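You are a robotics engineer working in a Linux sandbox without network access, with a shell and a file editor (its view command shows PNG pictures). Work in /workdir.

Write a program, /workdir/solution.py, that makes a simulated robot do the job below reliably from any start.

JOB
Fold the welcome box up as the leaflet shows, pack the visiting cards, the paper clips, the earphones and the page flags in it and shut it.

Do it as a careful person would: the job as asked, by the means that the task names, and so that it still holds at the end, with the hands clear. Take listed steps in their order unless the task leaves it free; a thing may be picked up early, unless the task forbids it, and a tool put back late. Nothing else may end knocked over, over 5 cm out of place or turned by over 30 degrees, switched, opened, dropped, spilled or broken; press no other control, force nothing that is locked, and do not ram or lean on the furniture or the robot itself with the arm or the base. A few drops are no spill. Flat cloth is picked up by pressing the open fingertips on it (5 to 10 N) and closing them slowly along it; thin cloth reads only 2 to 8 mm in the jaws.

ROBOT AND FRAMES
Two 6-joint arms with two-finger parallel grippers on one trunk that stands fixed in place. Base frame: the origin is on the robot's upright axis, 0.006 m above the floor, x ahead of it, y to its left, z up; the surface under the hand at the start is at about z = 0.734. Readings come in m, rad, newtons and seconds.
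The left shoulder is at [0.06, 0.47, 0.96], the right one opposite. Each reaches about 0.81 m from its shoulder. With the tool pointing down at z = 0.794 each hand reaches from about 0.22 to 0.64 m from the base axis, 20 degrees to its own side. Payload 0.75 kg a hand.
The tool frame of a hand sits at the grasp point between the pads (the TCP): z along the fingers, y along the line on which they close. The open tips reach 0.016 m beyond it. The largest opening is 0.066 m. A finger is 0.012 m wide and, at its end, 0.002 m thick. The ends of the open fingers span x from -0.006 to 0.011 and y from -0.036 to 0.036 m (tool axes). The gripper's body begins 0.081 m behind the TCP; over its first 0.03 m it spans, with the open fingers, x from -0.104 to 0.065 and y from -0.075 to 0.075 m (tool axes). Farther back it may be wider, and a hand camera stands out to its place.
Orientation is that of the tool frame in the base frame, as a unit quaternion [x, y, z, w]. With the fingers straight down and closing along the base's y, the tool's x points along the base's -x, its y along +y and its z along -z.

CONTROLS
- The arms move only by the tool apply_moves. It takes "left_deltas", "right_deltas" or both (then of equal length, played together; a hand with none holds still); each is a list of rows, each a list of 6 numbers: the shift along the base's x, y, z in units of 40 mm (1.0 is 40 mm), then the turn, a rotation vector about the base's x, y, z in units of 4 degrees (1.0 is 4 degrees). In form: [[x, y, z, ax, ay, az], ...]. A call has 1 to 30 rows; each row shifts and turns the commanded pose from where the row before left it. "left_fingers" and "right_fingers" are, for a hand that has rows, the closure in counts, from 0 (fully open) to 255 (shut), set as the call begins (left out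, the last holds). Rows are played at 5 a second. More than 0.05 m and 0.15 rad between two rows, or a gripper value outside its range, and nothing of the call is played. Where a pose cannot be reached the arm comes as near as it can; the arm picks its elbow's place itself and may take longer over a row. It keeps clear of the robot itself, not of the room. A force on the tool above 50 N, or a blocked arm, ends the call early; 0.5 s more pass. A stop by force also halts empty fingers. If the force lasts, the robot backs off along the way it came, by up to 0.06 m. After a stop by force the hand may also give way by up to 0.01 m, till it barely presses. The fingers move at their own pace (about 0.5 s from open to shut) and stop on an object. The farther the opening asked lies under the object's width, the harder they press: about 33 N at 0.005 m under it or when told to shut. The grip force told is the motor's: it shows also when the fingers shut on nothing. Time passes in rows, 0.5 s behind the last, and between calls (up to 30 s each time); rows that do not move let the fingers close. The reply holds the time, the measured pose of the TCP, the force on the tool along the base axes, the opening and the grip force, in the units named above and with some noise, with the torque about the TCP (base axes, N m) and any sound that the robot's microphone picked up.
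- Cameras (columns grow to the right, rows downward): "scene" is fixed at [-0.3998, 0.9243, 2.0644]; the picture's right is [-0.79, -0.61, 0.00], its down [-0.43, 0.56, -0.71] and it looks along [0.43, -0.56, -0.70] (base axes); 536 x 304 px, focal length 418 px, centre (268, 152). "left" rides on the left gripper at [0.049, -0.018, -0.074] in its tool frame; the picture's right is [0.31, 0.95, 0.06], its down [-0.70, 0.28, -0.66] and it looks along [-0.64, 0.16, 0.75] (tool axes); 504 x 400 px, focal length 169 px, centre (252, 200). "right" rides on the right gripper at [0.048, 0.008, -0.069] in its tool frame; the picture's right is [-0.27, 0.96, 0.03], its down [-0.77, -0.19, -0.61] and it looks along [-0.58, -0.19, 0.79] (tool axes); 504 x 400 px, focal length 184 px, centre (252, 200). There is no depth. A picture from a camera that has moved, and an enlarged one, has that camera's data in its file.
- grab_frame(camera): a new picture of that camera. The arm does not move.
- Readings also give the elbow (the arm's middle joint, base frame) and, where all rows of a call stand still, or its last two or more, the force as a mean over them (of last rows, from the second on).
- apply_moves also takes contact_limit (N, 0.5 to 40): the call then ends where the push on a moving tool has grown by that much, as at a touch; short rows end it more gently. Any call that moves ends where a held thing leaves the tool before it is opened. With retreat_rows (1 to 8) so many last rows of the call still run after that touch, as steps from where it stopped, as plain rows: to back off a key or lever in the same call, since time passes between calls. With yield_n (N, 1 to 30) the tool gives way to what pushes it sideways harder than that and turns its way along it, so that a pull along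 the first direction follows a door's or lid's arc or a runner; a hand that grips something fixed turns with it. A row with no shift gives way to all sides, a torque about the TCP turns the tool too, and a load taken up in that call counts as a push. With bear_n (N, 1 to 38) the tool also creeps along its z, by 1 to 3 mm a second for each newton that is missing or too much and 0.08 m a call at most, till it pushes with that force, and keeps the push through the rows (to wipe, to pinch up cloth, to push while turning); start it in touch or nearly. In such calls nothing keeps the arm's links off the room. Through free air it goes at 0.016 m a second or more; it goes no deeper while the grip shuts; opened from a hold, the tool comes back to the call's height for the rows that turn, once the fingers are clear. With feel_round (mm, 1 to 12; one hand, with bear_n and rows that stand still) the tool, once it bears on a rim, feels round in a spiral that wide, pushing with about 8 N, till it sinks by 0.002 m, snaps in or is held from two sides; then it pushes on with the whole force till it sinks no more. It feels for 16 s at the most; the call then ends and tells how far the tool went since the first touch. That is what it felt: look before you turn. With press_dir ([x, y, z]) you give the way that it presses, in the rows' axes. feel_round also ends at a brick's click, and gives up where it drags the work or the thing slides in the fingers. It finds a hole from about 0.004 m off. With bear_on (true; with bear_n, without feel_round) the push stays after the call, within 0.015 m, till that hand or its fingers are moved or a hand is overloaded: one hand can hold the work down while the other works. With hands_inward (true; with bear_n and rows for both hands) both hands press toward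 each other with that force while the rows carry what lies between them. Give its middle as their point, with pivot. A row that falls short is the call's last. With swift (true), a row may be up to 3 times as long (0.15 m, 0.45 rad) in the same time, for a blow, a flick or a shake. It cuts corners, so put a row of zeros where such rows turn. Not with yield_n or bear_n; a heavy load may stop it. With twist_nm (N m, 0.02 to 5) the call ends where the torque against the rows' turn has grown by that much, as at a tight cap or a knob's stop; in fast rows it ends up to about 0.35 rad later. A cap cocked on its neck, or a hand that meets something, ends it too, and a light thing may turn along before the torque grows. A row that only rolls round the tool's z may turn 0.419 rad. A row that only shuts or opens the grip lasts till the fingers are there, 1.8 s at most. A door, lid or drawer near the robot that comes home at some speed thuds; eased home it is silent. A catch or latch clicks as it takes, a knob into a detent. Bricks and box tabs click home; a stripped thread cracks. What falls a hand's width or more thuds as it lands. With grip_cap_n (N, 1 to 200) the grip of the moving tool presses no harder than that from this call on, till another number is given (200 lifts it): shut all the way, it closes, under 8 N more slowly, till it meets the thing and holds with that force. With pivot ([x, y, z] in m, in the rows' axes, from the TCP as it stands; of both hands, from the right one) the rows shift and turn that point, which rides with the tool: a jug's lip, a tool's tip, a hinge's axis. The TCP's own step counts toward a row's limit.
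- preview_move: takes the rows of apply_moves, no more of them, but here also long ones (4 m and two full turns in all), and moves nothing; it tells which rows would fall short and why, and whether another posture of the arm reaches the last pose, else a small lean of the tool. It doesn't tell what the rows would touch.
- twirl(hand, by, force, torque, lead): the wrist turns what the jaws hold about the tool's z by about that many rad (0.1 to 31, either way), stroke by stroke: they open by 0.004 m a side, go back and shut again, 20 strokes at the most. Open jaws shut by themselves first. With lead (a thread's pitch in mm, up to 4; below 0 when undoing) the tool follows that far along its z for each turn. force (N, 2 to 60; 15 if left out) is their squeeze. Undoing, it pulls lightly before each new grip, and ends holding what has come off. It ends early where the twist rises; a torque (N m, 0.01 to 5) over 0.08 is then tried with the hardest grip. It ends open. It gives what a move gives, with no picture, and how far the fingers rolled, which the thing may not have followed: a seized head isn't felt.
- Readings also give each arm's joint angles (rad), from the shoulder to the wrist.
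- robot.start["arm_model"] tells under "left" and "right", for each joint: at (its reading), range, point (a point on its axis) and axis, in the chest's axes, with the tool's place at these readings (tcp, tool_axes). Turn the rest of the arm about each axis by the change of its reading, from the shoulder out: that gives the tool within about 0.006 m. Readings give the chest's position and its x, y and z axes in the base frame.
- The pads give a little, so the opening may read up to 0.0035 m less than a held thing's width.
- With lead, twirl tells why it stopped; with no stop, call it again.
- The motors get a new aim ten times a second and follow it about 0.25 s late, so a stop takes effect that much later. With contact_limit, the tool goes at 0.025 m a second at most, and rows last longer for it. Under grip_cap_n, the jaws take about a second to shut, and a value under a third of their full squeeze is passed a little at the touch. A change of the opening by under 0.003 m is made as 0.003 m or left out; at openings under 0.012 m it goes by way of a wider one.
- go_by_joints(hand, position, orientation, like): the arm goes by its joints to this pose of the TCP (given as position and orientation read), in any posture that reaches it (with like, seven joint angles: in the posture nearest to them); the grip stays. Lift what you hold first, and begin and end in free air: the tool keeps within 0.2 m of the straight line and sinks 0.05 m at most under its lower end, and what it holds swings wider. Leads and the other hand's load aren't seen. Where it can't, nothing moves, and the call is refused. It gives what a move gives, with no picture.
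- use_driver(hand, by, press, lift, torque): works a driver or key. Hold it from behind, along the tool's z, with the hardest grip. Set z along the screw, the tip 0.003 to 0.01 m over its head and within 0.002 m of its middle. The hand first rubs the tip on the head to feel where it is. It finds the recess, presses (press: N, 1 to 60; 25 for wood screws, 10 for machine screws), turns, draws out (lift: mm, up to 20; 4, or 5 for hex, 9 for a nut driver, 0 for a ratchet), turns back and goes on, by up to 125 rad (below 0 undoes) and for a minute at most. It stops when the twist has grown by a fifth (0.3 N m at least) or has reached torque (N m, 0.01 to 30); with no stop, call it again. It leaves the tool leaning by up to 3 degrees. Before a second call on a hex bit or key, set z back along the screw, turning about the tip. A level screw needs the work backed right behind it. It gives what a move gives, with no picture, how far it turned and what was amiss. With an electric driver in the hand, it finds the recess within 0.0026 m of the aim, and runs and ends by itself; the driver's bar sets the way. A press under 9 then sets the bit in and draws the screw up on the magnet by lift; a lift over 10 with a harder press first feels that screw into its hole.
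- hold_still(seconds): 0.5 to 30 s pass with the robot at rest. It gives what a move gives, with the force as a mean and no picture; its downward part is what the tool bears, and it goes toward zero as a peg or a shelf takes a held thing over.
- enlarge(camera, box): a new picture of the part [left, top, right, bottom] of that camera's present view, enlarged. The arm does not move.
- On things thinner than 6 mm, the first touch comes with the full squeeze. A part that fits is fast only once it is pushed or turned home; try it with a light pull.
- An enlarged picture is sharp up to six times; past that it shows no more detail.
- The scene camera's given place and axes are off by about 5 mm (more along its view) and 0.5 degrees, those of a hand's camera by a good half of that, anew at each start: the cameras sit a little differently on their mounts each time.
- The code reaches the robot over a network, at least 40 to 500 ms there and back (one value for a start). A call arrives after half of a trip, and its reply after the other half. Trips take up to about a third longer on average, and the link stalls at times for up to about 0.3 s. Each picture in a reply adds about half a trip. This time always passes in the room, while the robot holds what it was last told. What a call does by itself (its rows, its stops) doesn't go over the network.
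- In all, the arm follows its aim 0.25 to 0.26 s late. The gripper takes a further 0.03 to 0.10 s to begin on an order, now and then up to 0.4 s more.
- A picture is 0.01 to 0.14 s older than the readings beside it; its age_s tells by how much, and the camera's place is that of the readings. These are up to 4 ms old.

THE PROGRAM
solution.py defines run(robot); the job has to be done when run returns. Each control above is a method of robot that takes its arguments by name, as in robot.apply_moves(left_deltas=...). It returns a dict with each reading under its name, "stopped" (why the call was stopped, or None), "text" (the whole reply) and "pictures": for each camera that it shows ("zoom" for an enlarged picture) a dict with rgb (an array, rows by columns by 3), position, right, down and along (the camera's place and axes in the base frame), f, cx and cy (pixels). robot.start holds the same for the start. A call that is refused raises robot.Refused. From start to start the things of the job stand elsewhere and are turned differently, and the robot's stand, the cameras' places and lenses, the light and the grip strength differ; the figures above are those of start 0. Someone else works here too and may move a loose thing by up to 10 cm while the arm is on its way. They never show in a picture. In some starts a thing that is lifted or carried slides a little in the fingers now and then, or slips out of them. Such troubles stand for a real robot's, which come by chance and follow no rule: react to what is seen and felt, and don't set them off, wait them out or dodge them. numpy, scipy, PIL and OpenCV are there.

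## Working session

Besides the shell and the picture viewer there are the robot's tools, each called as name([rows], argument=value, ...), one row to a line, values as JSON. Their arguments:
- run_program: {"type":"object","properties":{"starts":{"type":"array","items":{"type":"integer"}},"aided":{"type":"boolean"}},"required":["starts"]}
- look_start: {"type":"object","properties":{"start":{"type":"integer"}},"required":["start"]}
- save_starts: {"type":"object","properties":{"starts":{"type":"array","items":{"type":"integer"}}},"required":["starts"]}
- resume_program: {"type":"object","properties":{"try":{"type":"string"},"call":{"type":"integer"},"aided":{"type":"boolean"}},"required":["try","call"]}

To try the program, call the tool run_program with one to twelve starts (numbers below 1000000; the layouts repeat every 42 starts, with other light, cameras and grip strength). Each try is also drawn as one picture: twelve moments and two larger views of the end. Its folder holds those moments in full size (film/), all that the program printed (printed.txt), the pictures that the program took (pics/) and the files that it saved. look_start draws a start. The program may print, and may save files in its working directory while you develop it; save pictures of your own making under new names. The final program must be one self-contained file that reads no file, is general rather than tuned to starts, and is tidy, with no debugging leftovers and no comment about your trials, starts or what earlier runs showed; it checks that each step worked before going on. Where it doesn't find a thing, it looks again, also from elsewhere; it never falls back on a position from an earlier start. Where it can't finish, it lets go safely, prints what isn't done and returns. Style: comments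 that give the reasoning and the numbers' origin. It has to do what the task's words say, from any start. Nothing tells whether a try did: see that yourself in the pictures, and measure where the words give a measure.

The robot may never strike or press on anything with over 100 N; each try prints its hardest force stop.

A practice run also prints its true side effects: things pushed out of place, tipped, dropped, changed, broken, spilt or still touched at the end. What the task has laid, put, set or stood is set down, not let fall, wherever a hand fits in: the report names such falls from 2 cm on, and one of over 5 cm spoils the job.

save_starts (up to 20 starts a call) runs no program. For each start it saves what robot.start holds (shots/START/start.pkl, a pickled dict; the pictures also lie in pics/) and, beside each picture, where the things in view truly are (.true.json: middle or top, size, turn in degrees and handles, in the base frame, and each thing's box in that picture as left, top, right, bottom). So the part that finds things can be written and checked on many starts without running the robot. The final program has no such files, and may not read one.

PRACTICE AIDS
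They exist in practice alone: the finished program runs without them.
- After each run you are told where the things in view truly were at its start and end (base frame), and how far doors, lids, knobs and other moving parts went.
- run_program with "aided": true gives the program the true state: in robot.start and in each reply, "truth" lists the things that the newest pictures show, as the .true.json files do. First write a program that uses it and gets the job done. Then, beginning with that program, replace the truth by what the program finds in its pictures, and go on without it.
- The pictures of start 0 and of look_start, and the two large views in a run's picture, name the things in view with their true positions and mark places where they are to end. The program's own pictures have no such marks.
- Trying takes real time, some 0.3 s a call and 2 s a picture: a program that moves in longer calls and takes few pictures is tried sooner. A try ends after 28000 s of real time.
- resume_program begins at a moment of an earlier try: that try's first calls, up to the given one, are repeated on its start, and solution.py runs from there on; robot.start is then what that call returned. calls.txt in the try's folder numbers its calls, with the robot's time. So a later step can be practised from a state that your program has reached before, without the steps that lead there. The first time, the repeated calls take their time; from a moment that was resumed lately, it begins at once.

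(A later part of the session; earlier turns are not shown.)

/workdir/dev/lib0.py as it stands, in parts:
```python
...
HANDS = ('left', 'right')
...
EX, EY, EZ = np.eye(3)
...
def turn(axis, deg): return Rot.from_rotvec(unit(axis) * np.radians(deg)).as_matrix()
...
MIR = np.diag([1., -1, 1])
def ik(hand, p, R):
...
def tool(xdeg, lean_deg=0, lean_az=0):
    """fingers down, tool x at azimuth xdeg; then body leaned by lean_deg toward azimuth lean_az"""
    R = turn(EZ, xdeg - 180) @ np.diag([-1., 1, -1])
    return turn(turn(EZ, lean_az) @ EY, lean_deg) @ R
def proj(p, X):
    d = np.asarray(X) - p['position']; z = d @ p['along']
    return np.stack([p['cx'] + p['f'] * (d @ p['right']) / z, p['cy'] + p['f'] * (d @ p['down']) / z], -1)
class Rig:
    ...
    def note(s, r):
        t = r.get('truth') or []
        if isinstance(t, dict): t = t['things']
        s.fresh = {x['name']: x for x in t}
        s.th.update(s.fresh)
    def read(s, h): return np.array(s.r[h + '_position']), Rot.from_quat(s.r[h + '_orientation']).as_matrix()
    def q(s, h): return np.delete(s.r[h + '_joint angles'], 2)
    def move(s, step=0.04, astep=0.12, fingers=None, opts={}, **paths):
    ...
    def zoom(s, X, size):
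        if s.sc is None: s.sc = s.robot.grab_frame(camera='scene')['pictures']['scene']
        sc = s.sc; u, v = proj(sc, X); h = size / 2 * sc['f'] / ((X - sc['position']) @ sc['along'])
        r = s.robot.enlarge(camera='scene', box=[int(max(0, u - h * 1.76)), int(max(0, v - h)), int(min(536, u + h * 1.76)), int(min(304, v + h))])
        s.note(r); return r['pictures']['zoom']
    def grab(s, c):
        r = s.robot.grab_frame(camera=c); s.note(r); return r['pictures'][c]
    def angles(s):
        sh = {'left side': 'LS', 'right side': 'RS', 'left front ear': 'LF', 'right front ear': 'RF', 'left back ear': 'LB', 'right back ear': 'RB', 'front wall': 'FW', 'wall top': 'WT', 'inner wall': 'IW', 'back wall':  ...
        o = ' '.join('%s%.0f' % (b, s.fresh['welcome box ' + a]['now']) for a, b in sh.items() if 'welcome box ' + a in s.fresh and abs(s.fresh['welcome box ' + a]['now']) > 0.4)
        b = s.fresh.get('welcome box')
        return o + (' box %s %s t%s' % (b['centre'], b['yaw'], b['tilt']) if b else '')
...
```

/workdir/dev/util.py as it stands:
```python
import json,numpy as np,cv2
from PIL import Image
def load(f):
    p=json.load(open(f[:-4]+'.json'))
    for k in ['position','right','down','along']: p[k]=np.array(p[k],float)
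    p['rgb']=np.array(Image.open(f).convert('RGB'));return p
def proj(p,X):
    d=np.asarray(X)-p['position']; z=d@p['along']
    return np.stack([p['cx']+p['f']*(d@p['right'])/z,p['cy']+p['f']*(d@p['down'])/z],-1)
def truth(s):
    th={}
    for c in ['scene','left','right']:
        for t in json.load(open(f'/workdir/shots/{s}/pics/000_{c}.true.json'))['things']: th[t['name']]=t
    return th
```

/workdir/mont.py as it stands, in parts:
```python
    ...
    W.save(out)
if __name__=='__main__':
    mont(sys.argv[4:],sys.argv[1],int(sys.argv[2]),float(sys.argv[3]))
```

View /workdir/pics/m.png

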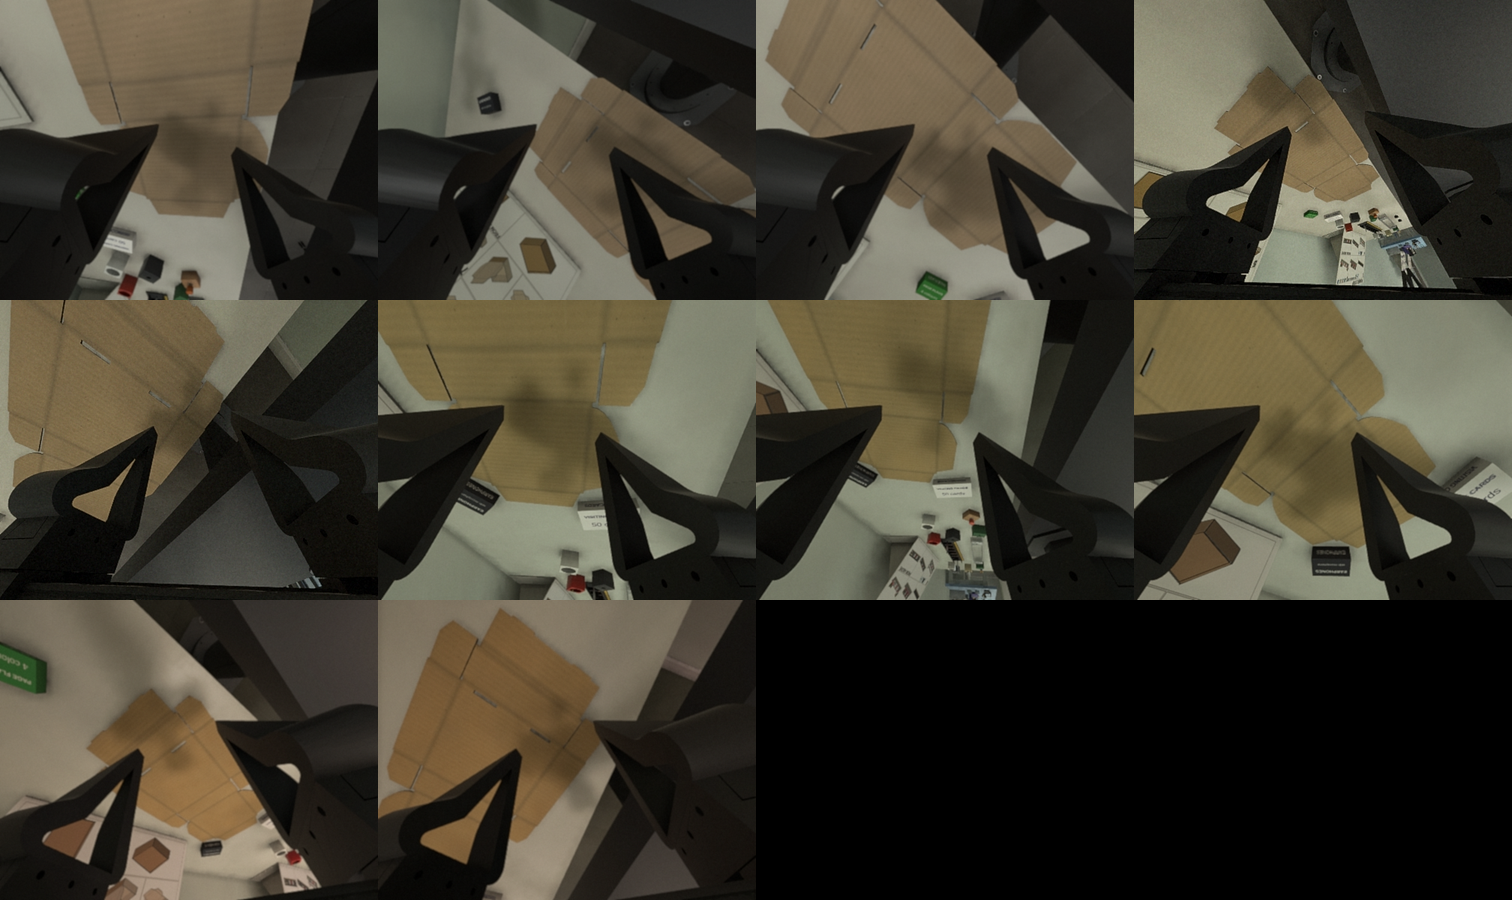

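```bash
cd /workdir; cat > dev/calfit.py <<'E'
import sys;sys.path.insert(0,'dev')
from lib0 import *
from scipy.optimize import least_squares
from scipy.ndimage import gaussian_filter1d
from PIL import Image
HALF=[(0,-184.3),(30,-184.3),(32,-187.3),(62.5,-187.3),(65.5,-184.3),(81,-184.3),(84,-133),None,(90.2,-138),(123.5,-138),(133.8,-118),(133.8,-80),None,(135.8,-79),(135.8,79),None,(133.8,80),(133.8,114.7),(123.5,134.7),(90.2,134.7),None,(82.8,137.5),(90,139),(98,144.7),(107.3,154.6),(115.2,166.5),(123.3,183),(123.3,262),(83,278),None,(76.5,285.5),(65.2,325.5),(0,325.5)]
def outline(step=4):
    P=[];N=[]
    for a,b in zip(HALF,HALF[1:]):
        if a is None or b is None: continue
        a=np.array(a,float);b=np.array(b,float);L=np.linalg.norm(b-a)
        if L<6: continue
        n=max(1,int((L-2)/step))
        for t in (np.arange(n)+.5)/n:
            p=a+(b-a)*t;d=(b-a)/L
            for s in (1,-1): P.append([s*p[0],p[1],0]);N.append([s*d[1],-d[0],0])
    return np.array(P)/1000,np.array(N)
OP,ON=outline()
def boxpose(th):
    loc={'lid':(0,207.2),'left lid wing':(-100.8,210.3),'right lid wing':(100.8,210.3),'lid flap':(0,303.6),'back wall':(0,106.1),'left back ear':(-111,105.7),'right back ear':(111,105.7),'left front ear':(-111,-107.5),'right front ear':(111,-107.5),'inner wall':(0,-161.8),'front wall':(0,-106.3),'wall top':(0,-134.2)}
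    A=np.array([v for k,v in loc.items() if 'welcome box '+k in th])/1000;B=np.array([th['welcome box '+k]['centre'][:2] for k in loc if 'welcome box '+k in th])
    a=A-A.mean(0);b=B-B.mean(0);ang=np.arctan2((a[:,0]*b[:,1]-a[:,1]*b[:,0]).sum(),(a*b).sum())
    R=turn(EZ,np.degrees(ang));t=th['welcome box']
    return np.r_[B.mean(0)-R[:2,:2]@A.mean(0),(t['centre'][2]+sum(t['foot_top_z']))/3],R
def moved(pic,x):
    R=Rot.from_rotvec(x[3:6]).as_matrix();q=dict(pic);q['position']=pic['position']+x[:3]
    for k in ['right','down','along']: q[k]=R@pic[k]
    return q
def edges(pic,P,N,L):
    im=pic['rgb'].astype(np.float32)
    uv=proj(pic,P);T=proj(pic,P+np.cross(EZ,N)*1e-3)-uv;T/=np.linalg.norm(T,axis=1)[:,None]
    n=np.c_[T[:,1],-T[:,0]];n*=np.sign((n*(proj(pic,P+N*1e-3)-uv)).sum(1))[:,None]
    s=np.arange(-L-4,L+4.1,.5)
    g=(uv[:,None]+n[:,None]*s[None,:,None]-.5).astype(np.float32)
    pr=sum(cv2.remap(im,(g[...,0]+k*T[:,:1]).astype(np.float32),(g[...,1]+k*T[:,1:]).astype(np.float32),cv2.INTER_LINEAR) for k in (-1,0,1))/3
    f=np.log((pr[...,0]+5)/(pr[...,2]+5));v=pr.max(-1)
    d=-gaussian_filter1d(f,2,axis=1,order=1)
    step=f[:,:-16]-f[:,16:];ok=(step>.2)&(v[:,:-16]>55)&(v[:,16:]>55)&(v[:,8:-8]>40)
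    dd=d[:,8:-8]*ok*np.exp(-(s[8:-8]/L)**2/2);i=dd.argmax(1);r=np.arange(len(P));good=dd[r,i]>0.005
    i+=8;a,b,c=d[r,i-1],d[r,i],d[r,i+1];off=np.clip((a-c)/(2*(a-2*b+c)-1e-9),-1,1)
    good&=((P-pic['position'])@pic['along']>0.02)
    return good,uv+n*(s[i]+off*.5)[:,None],n
def fit(pic,c,R):
    P=OP@R.T+c;N=ON@R.T;x=np.zeros(6)
    for L in (30,20,14,10,6,4,3):
        g,m,n=edges(moved(pic,x),P,N,L)
        if g.sum()<20: return None
        o=least_squares(lambda x:np.r_[((proj(moved(pic,x),P[g])-m[g])*n[g]).sum(1),x[:3]/.02*L/6,x[3:]/.15*L/6],x,loss='cauchy',f_scale=L/6);x=o.x
    res=o.fun[:-6];k=abs(res)<1.5
    return dict(x=x,n=k.sum(),rms=res[k].std(),sd=np.sqrt(np.diag(np.linalg.inv(o.jac.T@o.jac))),idx=np.where(g)[0][k],m=m[g][k],nn=n[g][k])
if __name__=='__main__':
  for run in sys.argv[1:]:
    D=pickle.load(open(run+'/cal.pkl','rb'));c,R=boxpose(D['th'])
    for i,d in enumerate(D['data']):
        o=d['fit']=fit(d['pic'],c,R)
        if o is None: continue
        h=d['h'];p=np.array(d['r'][h+'_position']);x=o['x'];Rt=Rot.from_quat(d['r'][h+'_orientation']).as_matrix()
        tcp=d['pic']['position']+x[:3]+Rot.from_rotvec(x[3:]).apply(p-d['pic']['position'])-p
        if i%2==0: print(h[0],o['n'],'%.2f'%o['rms'],'tcp',np.round(tcp*1000,1),'rot',np.round(np.degrees(x[3:]),1),'rot tool',np.round(np.degrees(x[3:]@Rt),1),'sd %.1f'%(o['sd'][:3].max()*1000))
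    D['pose']=(c,R);pickle.dump(D,open(run+'/cal2.pkl','wb'))
E
python3 dev/calfit.py runs/005_start16 runs/005_start12
```

```text
l 123 0.15 tcp [ 3.4 -2.4  6.5] rot [-1.3  0.8  2.3] rot tool [ 0.2  1.1 -2.6] sd 1.7
l 168 0.21 tcp [-9.4 -1.2  2.9] rot [-1.6  0.4  1.3] rot tool [ 0.7 -1.6 -1.2] sd 1.2
l 161 0.28 tcp [-8.6  2.4  2.8] rot [-1.6  0.8  2. ] rot tool [-0.1 -1.7 -2. ] sd 0.8
l 150 0.18 tcp [-1.4 -8.   4.8] rot [-1.2  0.7  2.1] rot tool [ 0.5  1.2 -2.2] sd 1.6
l 154 0.19 tcp [ 1.8 -2.7  9.5] rot [-1.2  1.   2.2] rot tool [ 1.4 -0.1 -2.3] sd 1.3
l 168 0.27 tcp [-5.5 -0.6  7.6] rot [-1.2  0.4  2.5] rot tool [-0.2 -1.8 -2.2] sd 2.3
l 177 0.19 tcp [-5.1 -1.8  5. ] rot [-1.5  0.5  2.5] rot tool [ 0.1 -1.4 -2.6] sd 2.6
l 156 0.15 tcp [-1.4 -7.6  1.5] rot [-1.6  0.2  1.4] rot tool [ 1.   1.  -1.6] sd 3.1
l 179 0.16 tcp [ 4.2 -6.9  6.3] rot [-0.7  0.6  2.2] rot tool [ 1.2  0.4 -2.1] sd 0.7
l 119 0.30 tcp [ 0.6 -7.6  2.1] rot [-1.1  0.7  1.8] rot tool [ 0.   1.6 -1.7] sd 2.5
l 128 0.14 tcp [-5.7 -5.6  3. ] rot [-1.9  0.7  1.7] rot tool [ 0.9  0.2 -2.5] sd 2.3
r 137 0.22 tcp [-9.2 -2.7 -5.4] rot [0.8 1.9 1.2] rot tool [-1.2  1.9 -0.9] sd 3.3
r 287 0.46 tcp [-1.6 -2.5  1.1] rot [3.1 1.2 0.5] rot tool [-2.5 -2.1 -0.8] sd 1.3
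r 236 0.34 tcp [-1.  -0.7  3.8] rot [ 2.9  0.5 -0.4] rot tool [-2.1 -2.  -0.4] sd 1.0
r 240 0.37 tcp [-6.7 -3.2 -0.7] rot [2.1 2.7 0.7] rot tool [-2.6 -1.9 -1.4] sd 1.0
r 106 0.45 tcp [-6.3 -0.9 -3.8] rot [1.5 0.5 0.5] rot tool [ 0.8 -1.4 -0.6] sd 2.3
r 139 0.43 tcp [-2.9 -3.4 -3.4] rot [1.8 1.7 0.6] rot tool [ 0.2 -2.4 -0.8] sd 1.5
r 136 0.18 tcp [-2.  -4.4  2.1] rot [2.7 2.1 1.6] rot tool [-1.2 -3.1 -1.6] sd 1.9
r 115 0.13 tcp [-2.6  4.7  3.8] rot [1.6 0.6 0.9] rot tool [-0.2  1.9 -0.5] sd 3.4
r 95 0.14 tcp [-6.6  5.7  0.7] rot [1.7 1.2 0.6] rot tool [ 0.3  2.  -0.7] sd 3.7
r 230 0.25 tcp [-3.2 -3.5  1.1] rot [ 1.8  0.7 -0.4] rot tool [-1.5 -1.   0.8] sd 1.1
r 250 0.30 tcp [-6.  -3.6 -0.1] rot [1.9 2.6 0.8] rot tool [-2.7 -1.4 -1.4] sd 0.6
l 124 0.23 tcp [ 2.2 -2.  -4.1] rot [ 2.7 -1.1 -4.2] rot tool [-0.7 -2.2  4.6] sd 1.2
l 195 0.21 tcp [ 0.1  2.  -2.9] rot [ 2.4 -1.2 -2.6] rot tool [-1.1  2.6  2.5] sd 1.4
l 131 0.10 tcp [-0.7 -1.4 -2.8] rot [ 2.8 -2.6 -2.2] rot tool [-3.3 -0.7  2.7] sd 4.0
l 267 0.23 tcp [ 0.3 -4.5 -3.1] rot [ 2.8 -3.1 -3. ] rot tool [-0.  -1.8  4.8] sd 0.8
l 175 0.19 tcp [ 4.4 -1.  -2.6] rot [ 2.6 -1.5 -3.4] rot tool [ 0.3 -2.7  3.7] sd 1.6
l 186 0.23 tcp [-3.6  0.5 -6.3] rot [ 2.2 -2.  -2.9] rot tool [-1.4  2.7  2.9] sd 1.7
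l 193 0.17 tcp [-3.1  0.5 -6.5] rot [ 2.2 -2.1 -3.8] rot tool [-1.3  1.8  4.3] sd 2.0
l 131 0.18 tcp [ 1.3 -1.3  0. ] rot [ 3.  -1.1 -2.3] rot tool [-1.8 -2.6  2.4] sd 3.3
l 148 0.19 tcp [-1.4 -0.8 -6.1] rot [ 2.1 -1.5 -4.1] rot tool [-2.7 -1.4  3.7] sd 1.0
l 165 0.22 tcp [ 2.4 -1.4 -4. ] rot [ 2.8 -1.5 -3. ] rot tool [-0.5 -3.1  3. ] sd 1.1
l 155 0.15 tcp [-2.  -1.1 -5.8] rot [ 2.2 -1.9 -4.3] rot tool [-1.7  0.7  4.8] sd 1.4
r 143 0.15 tcp [0.4 3.6 2.5] rot [ 1.2 -1.6 -2.7] rot tool [ 0.3 -1.3  3.2] sd 1.7
r 238 0.26 tcp [-1.7 -0.7  2.1] rot [-1.3 -0.4 -3. ] rot tool [1.  0.6 3.1] sd 0.9
r 207 0.23 tcp [-1.6 -0.8  2. ] rot [-1.9  0.2 -2.7] rot tool [0.7 0.7 3.1] sd 0.9
r 265 0.25 tcp [-1.1 -0.2  3.6] rot [-0.4 -2.2 -3. ] rot tool [1.1 0.7 3.5] sd 0.8
r 208 0.29 tcp [ 1.5 -2.5  3.7] rot [-0.7 -1.3 -3.1] rot tool [-0.3  1.   3.3] sd 1.1
r 221 0.26 tcp [ 1.  -1.9  4. ] rot [-0.4 -1.4 -3. ] rot tool [-0.2  1.1  3.2] sd 1.1
r 221 0.31 tcp [-2.8  0.8  0.8] rot [-0.3  0.1 -2.8] rot tool [ 0.8 -0.   2.7] sd 0.8
r 89 0.15 tcp [5.1 4.3 2.4] rot [-0.  -3.2 -2.2] rot tool [-0.3 -1.3  3.6] sd 2.1
r 255 0.21 tcp [0.4 2.4 1.9] rot [-1.4 -0.4 -3.2] rot tool [ 0.8 -1.1  3.2] sd 0.7
r 214 0.29 tcp [ 0.1 -2.4  2.2] rot [ 0.5 -1.  -2.9] rot tool [0.1 1.  3. ] sd 0.6
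r 281 0.31 tcp [-2.7 -3.3 -1.7] rot [-0.9  2.3 -2.1] rot tool [-1.1  0.5  3.1] sd 1.0
```

```bash
cd /workdir; cat > dev/calmodel.py <<'E'
import sys;sys.path.insert(0,'dev')
from calfit import *
def chain(h,q):
    """axes & points"""
    d=np.degrees(q);R1=turn(EZ,d[0]);S=np.array([.06,-.47,.96]);R2=R1@turn(EY,d[1]);E=S+R2@[.06,0,.3]
    R3=R2@turn(EY,d[2]-90);W=E+R3@[.3,0,0];R4=R3@turn(EX,d[3]);R5=R4@turn(EY,d[4])
    ax=np.array([EZ,R1[:,1],R1[:,1],R3[:,0],R4[:,1],R5[:,0]]);pt=np.array([S,S,E,W,W,W]);T=W+.1997*R5[:,0]
    ms=[((S+E)/2,.8,1),(E+(W-E)*.45,1.1,2),(W+(T-W)*.42,.8,5)]
    tau=np.array([sum(np.cross(p-pt[j],-9.81*m*EZ)@ax[j] for p,m,k in ms if k>=j) for j in range(6)])
    if h=='left': ax=-ax@MIR;pt=pt@MIR
    return ax,pt,tau
for run in sys.argv[1:]:
    D=pickle.load(open(run+'/cal2.pkl','rb'));c,R=D['pose'];P=OP@R.T+c
    for h in HANDS:
        ds=[d for d in D['data'] if d['h']==h and d['fit']]
        rows=[]
        for d in ds:
            q=np.delete(d['r'][h+'_joint angles'],2);ax,pt,tau=chain(h,q);pic=d['pic'];C=pic['position'];f=d['fit']
            Rt=Rot.from_quat(d['r'][h+'_orientation']).as_matrix();T=np.array(d['r'][h+'_position'])
            tw=lambda a,p:np.r_[np.cross(a,C-p),a]
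            J=np.array([tw(a,p) for a,p in zip(ax,pt)]).T
            sg=np.sign(ik(h,*d['cmd'])-q)
            B=dict(base=np.array([np.r_[e,0,0,0] for e in np.eye(3)]+[tw(e,c) for e in np.eye(3)]).T,
              baset=np.array([np.r_[e,0,0,0] for e in np.eye(3)]).T,
              tcprot=np.array([tw(e,T) for e in np.eye(3)]).T,
              cam=np.array([np.r_[e,0,0,0] for e in Rt.T]+[tw(e,C) for e in Rt.T]).T,joint=J,sag=(J*tau)[:,1:5],gain=J*(q-[.9,.4,1.4,0,1.2,0]),lash=J*sg,gsign=(J*np.tanh(tau/.05))[:,3:5])
            res=lambda x:((proj(moved(pic,x),P[f['idx']])-f['m'])*f['nn']).sum(1)
            A=np.array([(res(f['x']+1e-5*e)-res(f['x']))/1e-5 for e in np.eye(6)]).T
            Tm=np.eye(6);Tm[:3,3:]=np.array([np.cross(e,T-C) for e in np.eye(3)]).T
            cov=Tm@np.linalg.inv(A.T@A)@Tm.T*.5**2+np.diag([.0005**2]*3+[.002**2]*3)
            rows.append((B,f['x'],Tm,np.linalg.cholesky(np.linalg.inv(cov)).T))
        for ks in [('base','cam'),('baset','tcprot','cam'),('joint','cam'),('joint','cam','baset'),('joint','cam','baset','sag'),('joint','cam','base','sag'),('joint','cam','baset','sag','lash'),('joint','cam','baset','sag','gain'),('joint','cam','baset','sag','gsign')]:
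            M=[np.hstack([r[0][k] for k in ks]) for r in rows]
            A=np.vstack([r[3]@r[2]@m for r,m in zip(rows,M)]+[np.eye(M[0].shape[1])/.05]);b=np.concatenate([r[3]@r[2]@r[1] for r in rows]+[np.zeros(M[0].shape[1])])
            x=np.linalg.lstsq(A,b,rcond=None)[0];e=np.array([r[2]@(r[1]-m@x) for r,m in zip(rows,M)])
            print(h,ks,'pos',np.round(e[:,:3].std(0)*1000,1),'rot',np.round(np.degrees(e[:,3:].std(0)),2))
            if ks[-1] in('lash',):
                i=0
                for k in ks: n=rows[0][0][k].shape[1];print('     ',k,np.round(x[i:i+n]*1000,1));i+=n
E
python3 dev/calmodel.py runs/005_start16 runs/005_start12
```

```text
left ('base', 'cam') pos [1.7 1.1 1.9] rot [0.17 0.31 0.37]
left ('baset', 'tcprot', 'cam') pos [1.5 0.8 1.3] rot [0.19 0.24 0.38]
left ('joint', 'cam') pos [1.1 0.9 0.7] rot [0.15 0.2  0.17]
left ('joint', 'cam', 'baset') pos [0.9 0.5 0.7] rot [0.14 0.18 0.16]
left ('joint', 'cam', 'baset', 'sag') pos [0.8 0.5 0.7] rot [0.14 0.19 0.16]
left ('joint', 'cam', 'base', 'sag') pos [0.9 0.5 0.7] rot [0.13 0.19 0.16]
left ('joint', 'cam', 'baset', 'sag', 'lash') pos [0.8 0.4 0.6] rot [0.14 0.19 0.13]
      joint [ -6.3   8.1 -12.   23.7  -9.7  -3. ]
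      cam [ -1.   -7.7  -5.3  -2.8  -2.3 -26.2]
      baset [-3.3  2.4 -1. ]
      sag [-0.4  1.  -2.9 -8.7]
      lash [-1.2 -0.2 -0.8 -0.1 -0.3 -0.1]
left ('joint', 'cam', 'baset', 'sag', 'gain') pos [0.8 0.5 0.7] rot [0.14 0.18 0.13]
left ('joint', 'cam', 'baset', 'sag', 'gsign') pos [0.8 0.5 0.7] rot [0.14 0.19 0.16]
right ('base', 'cam') pos [3.6 2.4 3.8] rot [0.34 0.59 0.5 ]
right ('baset', 'tcprot', 'cam') pos [3.3 1.8 2.8] rot [0.42 0.66 0.51]
right ('joint', 'cam') pos [1.8 1.  1.5] rot [0.4  0.5  0.22]
right ('joint', 'cam', 'baset') pos [1.4 0.8 1.4] rot [0.37 0.47 0.2 ]
right ('joint', 'cam', 'baset', 'sag') pos [1.4 0.8 1.4] rot [0.37 0.46 0.19]
right ('joint', 'cam', 'base', 'sag') pos [1.4 0.8 1.4] rot [0.37 0.46 0.19]
right ('joint', 'cam', 'baset', 'sag', 'lash') pos [1.4 0.8 1.4] rot [0.37 0.46 0.17]
      joint [-13.1   3.2  -9.5  45.8 -12.1 -38.5]
      cam [ 4.6 -0.7 -3.5 -0.6 -3.4 -4. ]
      baset [-3.8 -4.2 -3.5]
      sag [-0.1  0.  -8.8 -1. ]
      lash [-0.7 -0.1 -0.3 -1.3 -0.4 -0.2]
right ('joint', 'cam', 'baset', 'sag', 'gain') pos [1.4 0.8 1.4] rot [0.37 0.46 0.18]
right ('joint', 'cam', 'baset', 'sag', 'gsign') pos [1.4 0.8 1.4] rot [0.37 0.46 0.19]
left ('base', 'cam') pos [1.7 2.3 3.4] rot [0.4  0.5  0.61]
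left ('baset', 'tcprot', 'cam') pos [1.7 1.4 2.3] rot [0.29 0.44 0.62]
left ('joint', 'cam') pos [0.9 1.2 0.7] rot [0.18 0.17 0.19]
left ('joint', 'cam', 'baset') pos [0.9 0.8 0.6] rot [0.18 0.18 0.18]
left ('joint', 'cam', 'baset', 'sag') pos [0.8 0.8 0.6] rot [0.17 0.18 0.19]
left ('joint', 'cam', 'base', 'sag') pos [0.8 0.8 0.5] rot [0.16 0.17 0.19]
left ('joint', 'cam', 'baset', 'sag', 'lash') pos [0.8 0.8 0.6] rot [0.17 0.18 0.19]
      joint [ 13.8  -2.2   1.2 -47.7  16.9 -12.1]
      cam [ 1.3 -1.2  1.  -4.  -4.5 20.7]
      baset [ 2.6 -2.5 -3.5]
      sag [ 0.2 -0.4 -2.  -6.8]
      lash [-0.2  0.  -0.2  0.3 -0.4 -0. ]
left ('joint', 'cam', 'baset', 'sag', 'gain') pos [0.8 0.8 0.6] rot [0.16 0.18 0.19]
left ('joint', 'cam', 'baset', 'sag', 'gsign') pos [0.8 0.8 0.6] rot [0.17 0.18 0.19]
right ('base', 'cam') pos [1.3 1.  1.6] rot [0.11 0.25 0.16]
right ('baset', 'tcprot', 'cam') pos [1.1 0.7 1.2] rot [0.12 0.22 0.17]
right ('joint', 'cam') pos [0.6 0.6 0.4] rot [0.07 0.16 0.08]
right ('joint', 'cam', 'baset') pos [0.6 0.5 0.4] rot [0.07 0.16 0.06]
right ('joint', 'cam', 'baset', 'sag') pos [0.6 0.5 0.4] rot [0.07 0.16 0.07]
right ('joint', 'cam', 'base', 'sag') pos [0.6 0.5 0.4] rot [0.06 0.16 0.07]
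right ('joint', 'cam', 'baset', 'sag', 'lash') pos [0.5 0.5 0.4] rot [0.07 0.16 0.06]
      joint [  4.5   2.1   1.7 -21.2   4.4  44.2]
      cam [ 0.8  3.9 -2.6 -2.  -2.5 23.2]
      baset [1.3 1.2 0.2]
      sag [ 0.  -0.5 -4.8 -2.6]
      lash [ 0.8  0.1  0.1 -0.2 -0.6 -0. ]
right ('joint', 'cam', 'baset', 'sag', 'gain') pos [0.5 0.5 0.4] rot [0.06 0.16 0.06]
right ('joint', 'cam', 'baset', 'sag', 'gsign') pos [0.6 0.5 0.4] rot [0.07 0.16 0.06]
```

```bash
cd /workdir
cat > dev/calq.py <<'E'
import sys;sys.path.insert(0,'dev')
src=open('dev/calmodel.py').read()
src=src[:src.index("        for ks in [")]+'''
        ks=('joint','cam','baset','sag');sd=np.r_[.012,.006,.008,.04,.02,.04,[.003]*3,[.004]*3,[.003]*3,[.0003,.001,.003,.003]];mu=np.r_[np.zeros(15),0,0,-.005,-.005]
        M=[np.hstack([r[0][k] for k in ks]) for r in rows]
        A=np.vstack([r[3]@r[2]@m for r,m in zip(rows,M)]+[np.diag(1/sd)]);b=np.concatenate([r[3]@r[2]@r[1] for r in rows]+[mu/sd])
        x=np.linalg.lstsq(A,b,rcond=None)[0];e=np.array([r[2]@(r[1]-m@x) for r,m in zip(rows,M)])
        print(h,np.round(x*1000,1).tolist(),np.round(e[:,:3].std(0)*1000,1))
    print(c,np.degrees(np.arctan2(R[1,0],R[0,0])))
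'''
exec(src)
E
python3 dev/calq.py runs/005_start16 runs/005_start12
```

```text
left [-5.9, 4.0, -7.5, 23.8, -9.2, 23.7, -0.0, -6.0, -5.2, -2.9, -2.5, 0.1, -2.8, 2.0, -1.2, -0.1, 0.0, -2.8, -5.9] [0.9 0.5 0.7]
right [-13.4, 1.5, -7.8, 46.3, -12.1, -42.3, 4.7, -0.4, -3.6, -0.8, -3.7, -0.1, -3.4, -4.0, -3.7, 0.0, -0.0, -4.9, -2.4] [1.4 0.8 1.4]
[ 0.3665 -0.0171  0.7493] -2.3458280252308317
left [13.5, 0.9, -0.4, -47.7, 16.0, -32.5, 1.2, -2.1, 1.1, -3.9, -4.3, 0.6, 2.4, -2.4, -2.8, 0.1, -0.2, -3.3, -6.0] [0.8 0.8 0.6]
right [5.3, 1.7, 1.4, -21.4, 4.4, 67.2, 1.1, 3.0, -2.5, -2.4, -2.5, 0.3, 1.4, 1.1, 0.2, 0.0, -0.3, -4.5, -4.0] [0.6 0.5 0.4]
[ 0.4034 -0.0115  0.7433] -13.21695598865876
```

```bash
cd /workdir; cat > dev/lib1.py <<'E'
def fk(hand, q):
    d = np.degrees(q); R1 = turn(EZ, d[0]); S = np.array([.06, -.47, .96]); R2 = R1 @ turn(EY, d[1]); E = S + R2 @ [.06, 0, .3]
    R3 = R2 @ turn(EY, d[2] - 90); W = E + R3 @ [.3, 0, 0]; R4 = R3 @ turn(EX, d[3]); R5 = R4 @ turn(EY, d[4])
    ax = np.array([EZ, R1[:, 1], R1[:, 1], R3[:, 0], R4[:, 1], R5[:, 0]]); pt = np.array([S, S, E, W, W, W]); T = W + .1997 * R5[:, 0]
    ms = [((S + E) / 2, .8, 1), (E + (W - E) * .45, 1.1, 2), (W + (T - W) * .42, .8, 5)]
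    tau = np.array([sum(np.cross(p - pt[j], -9.81 * m * EZ) @ ax[j] for p, m, k in ms if k >= j) for j in range(6)])
    R = R5 @ turn(EX, d[5]) @ turn(EY, 90)
    if hand == 'left': T, R = MIR @ T, MIR @ R @ MIR
    return T, R, tau
CAL = {16: dict(left=[-5.9, 4.0, -7.5, 23.8, -9.2, 23.7, -0.0, -6.0, -5.2, -2.9, -2.5, 0.1, -2.8, 2.0, -1.2, -0.1, 0.0, -2.8, -5.9], right=[-13.4, 1.5, -7.8, 46.3, -12.1, -42.3, 4.7, -0.4, -3.6, -0.8, -3.7, -0.1, -3.4, -4.0, -3.7, 0.0, -0.0, -4.9, -2.4], box=([0.3665, -0.0171, 0.7478], -2.35)),
 12: dict(left=[13.5, 0.9, -0.4, -47.7, 16.0, -32.5, 1.2, -2.1, 1.1, -3.9, -4.3, 0.6, 2.4, -2.4, -2.8, 0.1, -0.2, -3.3, -6.0], right=[5.3, 1.7, 1.4, -21.4, 4.4, 67.2, 1.1, 3.0, -2.5, -2.4, -2.5, 0.3, 1.4, 1.1, 0.2, 0.0, -0.3, -4.5, -4.0], box=([0.4034, -0.0115, 0.7418], -13.2))}
def lean(xaz, ax=0, ay=0):
    """tool x azimuth; body displaced toward +x by ax deg and +y by ay deg"""
    t = np.tan(np.radians([ax, ay]))
    return tool(xaz, np.degrees(np.arctan(np.hypot(*t))), np.degrees(np.arctan2(t[1], t[0])))
class Lab(Rig):
    def __init__(s, robot, n, cmd=None):
        s.cal = CAL[n]; s.c = np.array(s.cal['box'][0]); s.B = turn(EZ, s.cal['box'][1])
        super().__init__(robot, cmd)
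    def conv(s, h, p, R, sg):
        x = np.array(s.cal[h]) / 1000
        if sg < 0: p = p - x[12:15]
        q = ik(h, p, R)
        if q is None: raise Exception('unreachable %s %s' % (h, p))
        p, R, _ = fk(h, q + sg * (x[:6] + np.r_[0, x[15:], 0] * fk(h, q)[2]))
        return (p + x[12:15] if sg > 0 else p), R
    def P(s, h, mm, R, off=(2, 0, 16)):
        R = s.B @ R
        return s.conv(h, s.c + s.B @ np.array(mm) / 1000 - R @ np.array(off) / 1000, R, -1)
    def at(s, h, off=(2, 0, 16)):
        p, R = s.conv(h, *s.read(h), 1)
        return np.round((p + R @ np.array(off) / 1000 - s.c) @ s.B * 1000, 1)
    def track(s):
        b = s.th['welcome box']; s.c[:2] = b['centre'][:2]
        for n, sg in (('back wall', 0), ('front wall', 180), ('left side', 90), ('right side', -90)):
            if 'welcome box ' + n in s.fresh:
                a = s.fresh['welcome box ' + n]['axis']; s.B = turn(EZ, np.degrees(np.arctan2(a[1], a[0])) - sg); break
    def say(s, tag, h, off=(2, 0, 16)):
        print(tag, s.at(h, off), s.r[h + '_wrist_force'], s.angles())
    def shot(s, size=.3, mm=(0, 0, 30)): s.zoom(s.c + s.B @ np.array(mm) / 1000, size)
E
cat > dev/e1.py <<'E'
def run(robot):
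    g = Lab(robot, 16)
    g.move(left=[(np.array([.36, .40, 1.0]), tool(180))], right=[(np.array([.40, -.55, 1.0]), tool(180))])
    g.grab('scene')
    L = lambda mm, R, **k: g.P('left', mm, R, **k); Rr = lambda mm, R, **k: g.P('right', mm, R, **k)
    HL = lean(90, -10, 30)
    RA = turn(EX, 25) @ lean(270, 8, 0); o = (2, 33, 16)
    print(RA)
    g.move(left=[L((0, 50, 100), HL), L((0, 50, 10), HL)], right=[Rr((150, -20, 100), RA, off=o), Rr((150, -20, 10), RA, off=o)])
    for z in (6, 3, 0, -3, -6, -9):
        g.move(left=[L((0, 50, z), HL)], right=[Rr((150, -20, max(z, -3)), RA, off=o)]); g.say('L%d' % z, 'left'); g.say('  R', 'right', o)
    for x in (140, 136, 133, 130):
        g.move(right=[Rr((x, -20, -1), RA, off=o)]); g.say('x%d' % x, 'right', o)
    for a in (5, 10, 15, 20, 30, 45, 60, 75, 90):
        r = 44 - min(a, 45) / 5
        g.move(right=[Rr((86.5 + r * np.cos(np.radians(a)), -20, r * np.sin(np.radians(a))), RA, off=o)], step=.004); g.say('a%d' % a, 'right', o)
        if a in (10, 45, 90): g.shot(); print(g.angles())
    g.move(right=[Rr((86.5, -20, 90), RA, off=o)], step=.01); g.say('up', 'right', o)
    for t in (1, 3, 10, 30):
        g.note(robot.hold_still(seconds=t)); print(t, g.angles())
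    g.shot(); print(g.angles())
    g.grab('right'); g.grab('left')
E
cat > mk.sh <<'E'
cat dev/lib0.py dev/lib1.py dev/$1.py > solution.py
E
sh mk.sh e1
```

```text
(no output)
```

run_program(starts=[16], aided=true)

```text
start 16: the program crashed; ended at 3 s after 2 calls; force stops 0; side effects: none; picture: runs/006_start16/film.png
truly, at the start (base frame, m): welcome box middle [0.366, -0.017, 0.749], turned -2.0 degrees; visiting cards middle [0.567, 0.383, 0.758], turned -18.0 degrees; welcome box inside top [0.366, -0.015, 0.751], turned -2.0 degrees; paper clips middle [0.58, -0.365, 0.757], turned 79.0 degrees; earphones middle [0.421, -0.372, 0.759], turned 132.0 degrees; page flags middle [0.61, 0.256, 0.756], turned 101.0 degrees; welcome box back wall middle [0.371, 0.089, 0.749], turned to -0.0 degrees (shut 90.0, open 0.0); welcome box left back ear middle [0.26, 0.093, 0.749], turned to 0.0 degrees (shut 90.0, open 0.0); welcome box lid middle [0.375, 0.19, 0.749], turned to 0.0 degrees (shut 90.0, open 0.0); welcome box left lid wing middle [0.274, 0.197, 0.749], turned to 0.0 degrees (shut 90.0, open 0.0); welcome box left side middle [0.255, -0.013, 0.749], turned to 0.0 degrees (shut 90.0, open 0.0); welcome box right back ear middle [0.482, 0.084, 0.749], turned to 0.0 degrees (shut 90.0, open 0.0); welcome box right lid wing middle [0.476, 0.189, 0.749], turned to 0.0 degrees (shut 90.0, open 0.0); welcome box lid flap middle [0.379, 0.286, 0.749], turned to 0.0 degrees (shut 90.0, open 0.0); welcome box inner wall middle [0.36, -0.179, 0.749], turned to 0.0 degrees (shut 90.0, open 0.0); welcome box wall top middle [0.361, -0.151, 0.749], turned to -0.0 degrees (shut 90.0, open 0.0)
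truly, at the end (base frame, m): welcome box middle [0.366, -0.017, 0.749], turned -2.0 degrees; visiting cards middle [0.567, 0.383, 0.758], turned -18.0 degrees; welcome box inside top [0.366, -0.015, 0.751], turned -2.0 degrees; paper clips middle [0.58, -0.365, 0.757], turned 79.0 degrees; earphones middle [0.421, -0.372, 0.759], turned 132.0 degrees; page flags middle [0.61, 0.256, 0.756], turned 101.0 degrees; welcome box lid flap middle [0.379, 0.286, 0.749], turned to 0.0 degrees (shut 90.0, open 0.0); fuse carrier middle [0.403, 0.545, 0.769], turned -79.0 degrees; fuse block middle [0.403, 0.545, 0.758], turned -79.0 degrees; fuse module middle [0.5, 0.489, 0.766], turned -39.0 degrees; welcome box lid middle [0.375, 0.19, 0.749], turned to 0.0 degrees (shut 90.0, open 0.0); welcome box left lid wing middle [0.274, 0.197, 0.749], turned to 0.0 degrees (shut 90.0, open 0.0); end block middle [0.44, 0.622, 0.763], turned -36.0 degrees; welcome box right lid wing middle [0.476, 0.189, 0.749], turned to 0.0 degrees (shut 90.0, open 0.0); mains module middle [0.598, 0.483, 0.766], turned -121.0 degrees; welcome box back wall middle [0.371, 0.089, 0.749], turned to -0.0 degrees (shut 90.0, open 0.0)
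truly, parts that move: welcome box back wall turns from 90 (shut) to 0 (open) degrees: -0 at the start, -0 to -0 on the way, -0 at the end; welcome box left back ear turns from 90 (shut) to 0 (open) degrees: 0 at the start, 0 to 0 on the way, 0 at the end; welcome box lid turns from 90 (shut) to 0 (open) degrees: 0 at the start, 0 to 0 on the way, 0 at the end; welcome box left lid wing turns from 90 (shut) to 0 (open) degrees: 0 at the start, 0 to 0 on the way, 0 at the end; welcome box left side turns from 90 (shut) to 0 (open) degrees: 0 at the start, 0 to 0 on the way, 0 at the end; welcome box right back ear turns from 90 (shut) to 0 (open) degrees: 0 at the start, 0 to 0 on the way, 0 at the end; welcome box right lid wing turns from 90 (shut) to 0 (open) degrees: 0 at the start, 0 to 0 on the way, 0 at the end; welcome box lid flap turns from 90 (shut) to 0 (open) degrees: 0 at the start, 0 to 0 on the way, 0 at the end
[[-0.     -0.9903 -0.1392]
 [-0.9063 -0.0588  0.4185]
 [-0.4226  0.1261 -0.8975]]
Traceback (most recent call last):
  File "solution.py", line 136, in run
    g.move(left=[L((0, 50, 100), HL), L((0, 50, 10), HL)], right=[Rr((150, -20, 100), RA, off=o), Rr((150, -20, 10), RA, off=o)])
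                                                                  ~~^^^^^^^^^^^^^^^^^^^^^^^^^^^^
  File "solution.py", line 132, in <lambda>
    L = lambda mm, R, **k: g.P('left', mm, R, **k); Rr = lambda mm, R, **k: g.P('right', mm, R, **k)
                                                                            ~~~^^^^^^^^^^^^^^^^^^^^^
  File "solution.py", line 116, in P
    return s.conv(h, s.c + s.B @ np.array(mm) / 1000 - R @ np.array(off) / 1000, R, -1)
           ~~~~~~^^^^^^^^^^^^^^^^^^^^^^^^^^^^^^^^^^^^^^^^^^^^^^^^^^^^^^^^^^^^^^^^^^^^^^
  File "solution.py", line 111, in conv
    if q is None: raise Exception('unreachable %s %s' % (h, p))
                  ^^^^^^^^^^^^^^^^^^^^^^^^^^^^^^^^^^^^^^^^^^^^^
Exception: unreachable right [ 0.5537 -0.0436  0.8625]
```

```bash
cd /workdir; cat $(ls -d runs/*/ | tail -1)printed.txt | head -24
```

```text
[[-0.     -0.9903 -0.1392]
 [-0.9063 -0.0588  0.4185]
 [-0.4226  0.1261 -0.8975]]
Traceback (most recent call last):
  File "solution.py", line 136, in run
    g.move(left=[L((0, 50, 100), HL), L((0, 50, 10), HL)], right=[Rr((150, -20, 100), RA, off=o), Rr((150, -20, 10), RA, off=o)])
                                                                  ~~^^^^^^^^^^^^^^^^^^^^^^^^^^^^
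  File "solution.py", line 132, in <lambda>
    L = lambda mm, R, **k: g.P('left', mm, R, **k); Rr = lambda mm, R, **k: g.P('right', mm, R, **k)
                                                                            ~~~^^^^^^^^^^^^^^^^^^^^^
  File "solution.py", line 116, in P
    return s.conv(h, s.c + s.B @ np.array(mm) / 1000 - R @ np.array(off) / 1000, R, -1)
           ~~~~~~^^^^^^^^^^^^^^^^^^^^^^^^^^^^^^^^^^^^^^^^^^^^^^^^^^^^^^^^^^^^^^^^^^^^^^
  File "solution.py", line 111, in conv
    if q is None: raise Exception('unreachable %s %s' % (h, p))
                  ^^^^^^^^^^^^^^^^^^^^^^^^^^^^^^^^^^^^^^^^^^^^^
Exception: unreachable right [ 0.5537 -0.0436  0.8625]
```

```bash
cd /workdir; cat > dev/dry.py <<'E'
import sys,pickle,runpy,numpy as np,io,contextlib
sys.path.insert(0,'dev')
from util import truth
from scipy.spatial.transform import Rotation as Rot
n=int(sys.argv[1])
class R:
    Refused=KeyError
    def __init__(s):
        s.start=pickle.load(open(f'shots/{n}/start.pkl','rb'));s.start['truth']=list(truth(n).values());s.r=dict(s.start);s.r['text']='clock'
    def apply_moves(s,**k):
        r=dict(s.r)
        for h in('left','right'):
            for row in k.get(h+'_deltas',[]):
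                r[h+'_position']=np.array(r[h+'_position'])+np.array(row[:3])*.04
                r[h+'_orientation']=(Rot.from_rotvec(np.radians(row[3:])*4)*Rot.from_quat(r[h+'_orientation'])).as_quat()
        s.r=r;return r
    def hold_still(s,**k): return s.r
    def grab_frame(s,**k): return s.r
    def enlarge(s,**k): return dict(s.r,pictures={'zoom':s.r['pictures']['scene']})
b=io.StringIO()
with contextlib.redirect_stdout(b): runpy.run_path('solution.py')['run'](R())
print('\n'.join(l for l in b.getvalue().split('\n') if 'UNREACH' in l or 'WARN' in l)[:1500] or 'dry ok')
E
cat > mk.sh <<'E'
cat dev/lib0.py dev/lib1.py dev/$1.py > solution.py; python3 dev/dry.py $2 2>&1 | tail -n 12 | cut -c1-200
E
cat >> dev/lib1.py <<'E'
    def arc(s, h, o, out, R, off, pts, verbose=True, step=.005, along=None):
        o = np.array(o, float); out = np.array(out, float); way = []
        for a, r in pts:
            Ra = R(a) if callable(R) else R
            way.append(s.P(h, o + r * (np.cos(np.radians(a)) * out + np.sin(np.radians(a)) * EZ), Ra, off))
            if verbose: s.move(**{h: way[-1:]}, step=step); s.say(' a%d r%d' % (a, r), h, off)
        if not verbose: s.move(**{h: way}, step=step); s.say(' a%d r%d' % (a, r), h, off)
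    def go(s, h, R, *pts, off=(2, 0, 16), f=None, **k):
        return s.move(**{h: [s.P(h, p, R, off) for p in pts]}, fingers=None if f is None else {h: f}, **k)
    def wait(s, *ts):
        for t in ts: s.note(s.robot.hold_still(seconds=t)); print(' wait', t, s.angles())
    def park(s, *hs):
        s.move(**{h: [(np.array([.38, .40 if h == 'left' else -.55, 1.0]), tool(180))] for h in hs or HANDS})
E
cat > dev/e1.py <<'E'
def run(robot):
    g = Lab(robot, 16); g.park(); g.grab('scene')
    HL = lean(90, -10, 30)
    RA = turn(EX, 35) @ lean(270, 0, 0); o = (2, -33, 16)
    g.move(left=[g.P('left', (0, 50, 100), HL), g.P('left', (0, 50, 10), HL)], right=[g.P('right', (150, -20, z), RA, o) for z in (100, 10)])
    for z in (6, 3, 0, -3, -6, -9):
        g.move(left=[g.P('left', (0, 50, z), HL)], right=[g.P('right', (150, -20, max(z, -3)), RA, o)]); g.say('L%d' % z, 'left'); g.say('  R', 'right', o)
    g.arc('right', (86.5, -20, -1), EX, RA, o, [(0, 53), (0, 50), (0, 47), (0, 44), (5, 43), (10, 42), (15, 41), (20, 40), (30, 38)])
    g.shot(.4)
    g.arc('right', (86.5, -20, -1), EX, RA, o, [(45, 35), (60, 35), (75, 35), (90, 35)])
    g.shot(.4)
    g.go('right', RA, (110, -20, 50), (110, -20, 90), off=o, step=.01); g.say('up', 'right', o)
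    g.wait(1, 3, 10, 30)
    g.shot(.4); print(g.angles())
    g.grab('right'); g.grab('left')
E
sh mk.sh e1 16
```

```text
dry ok
```

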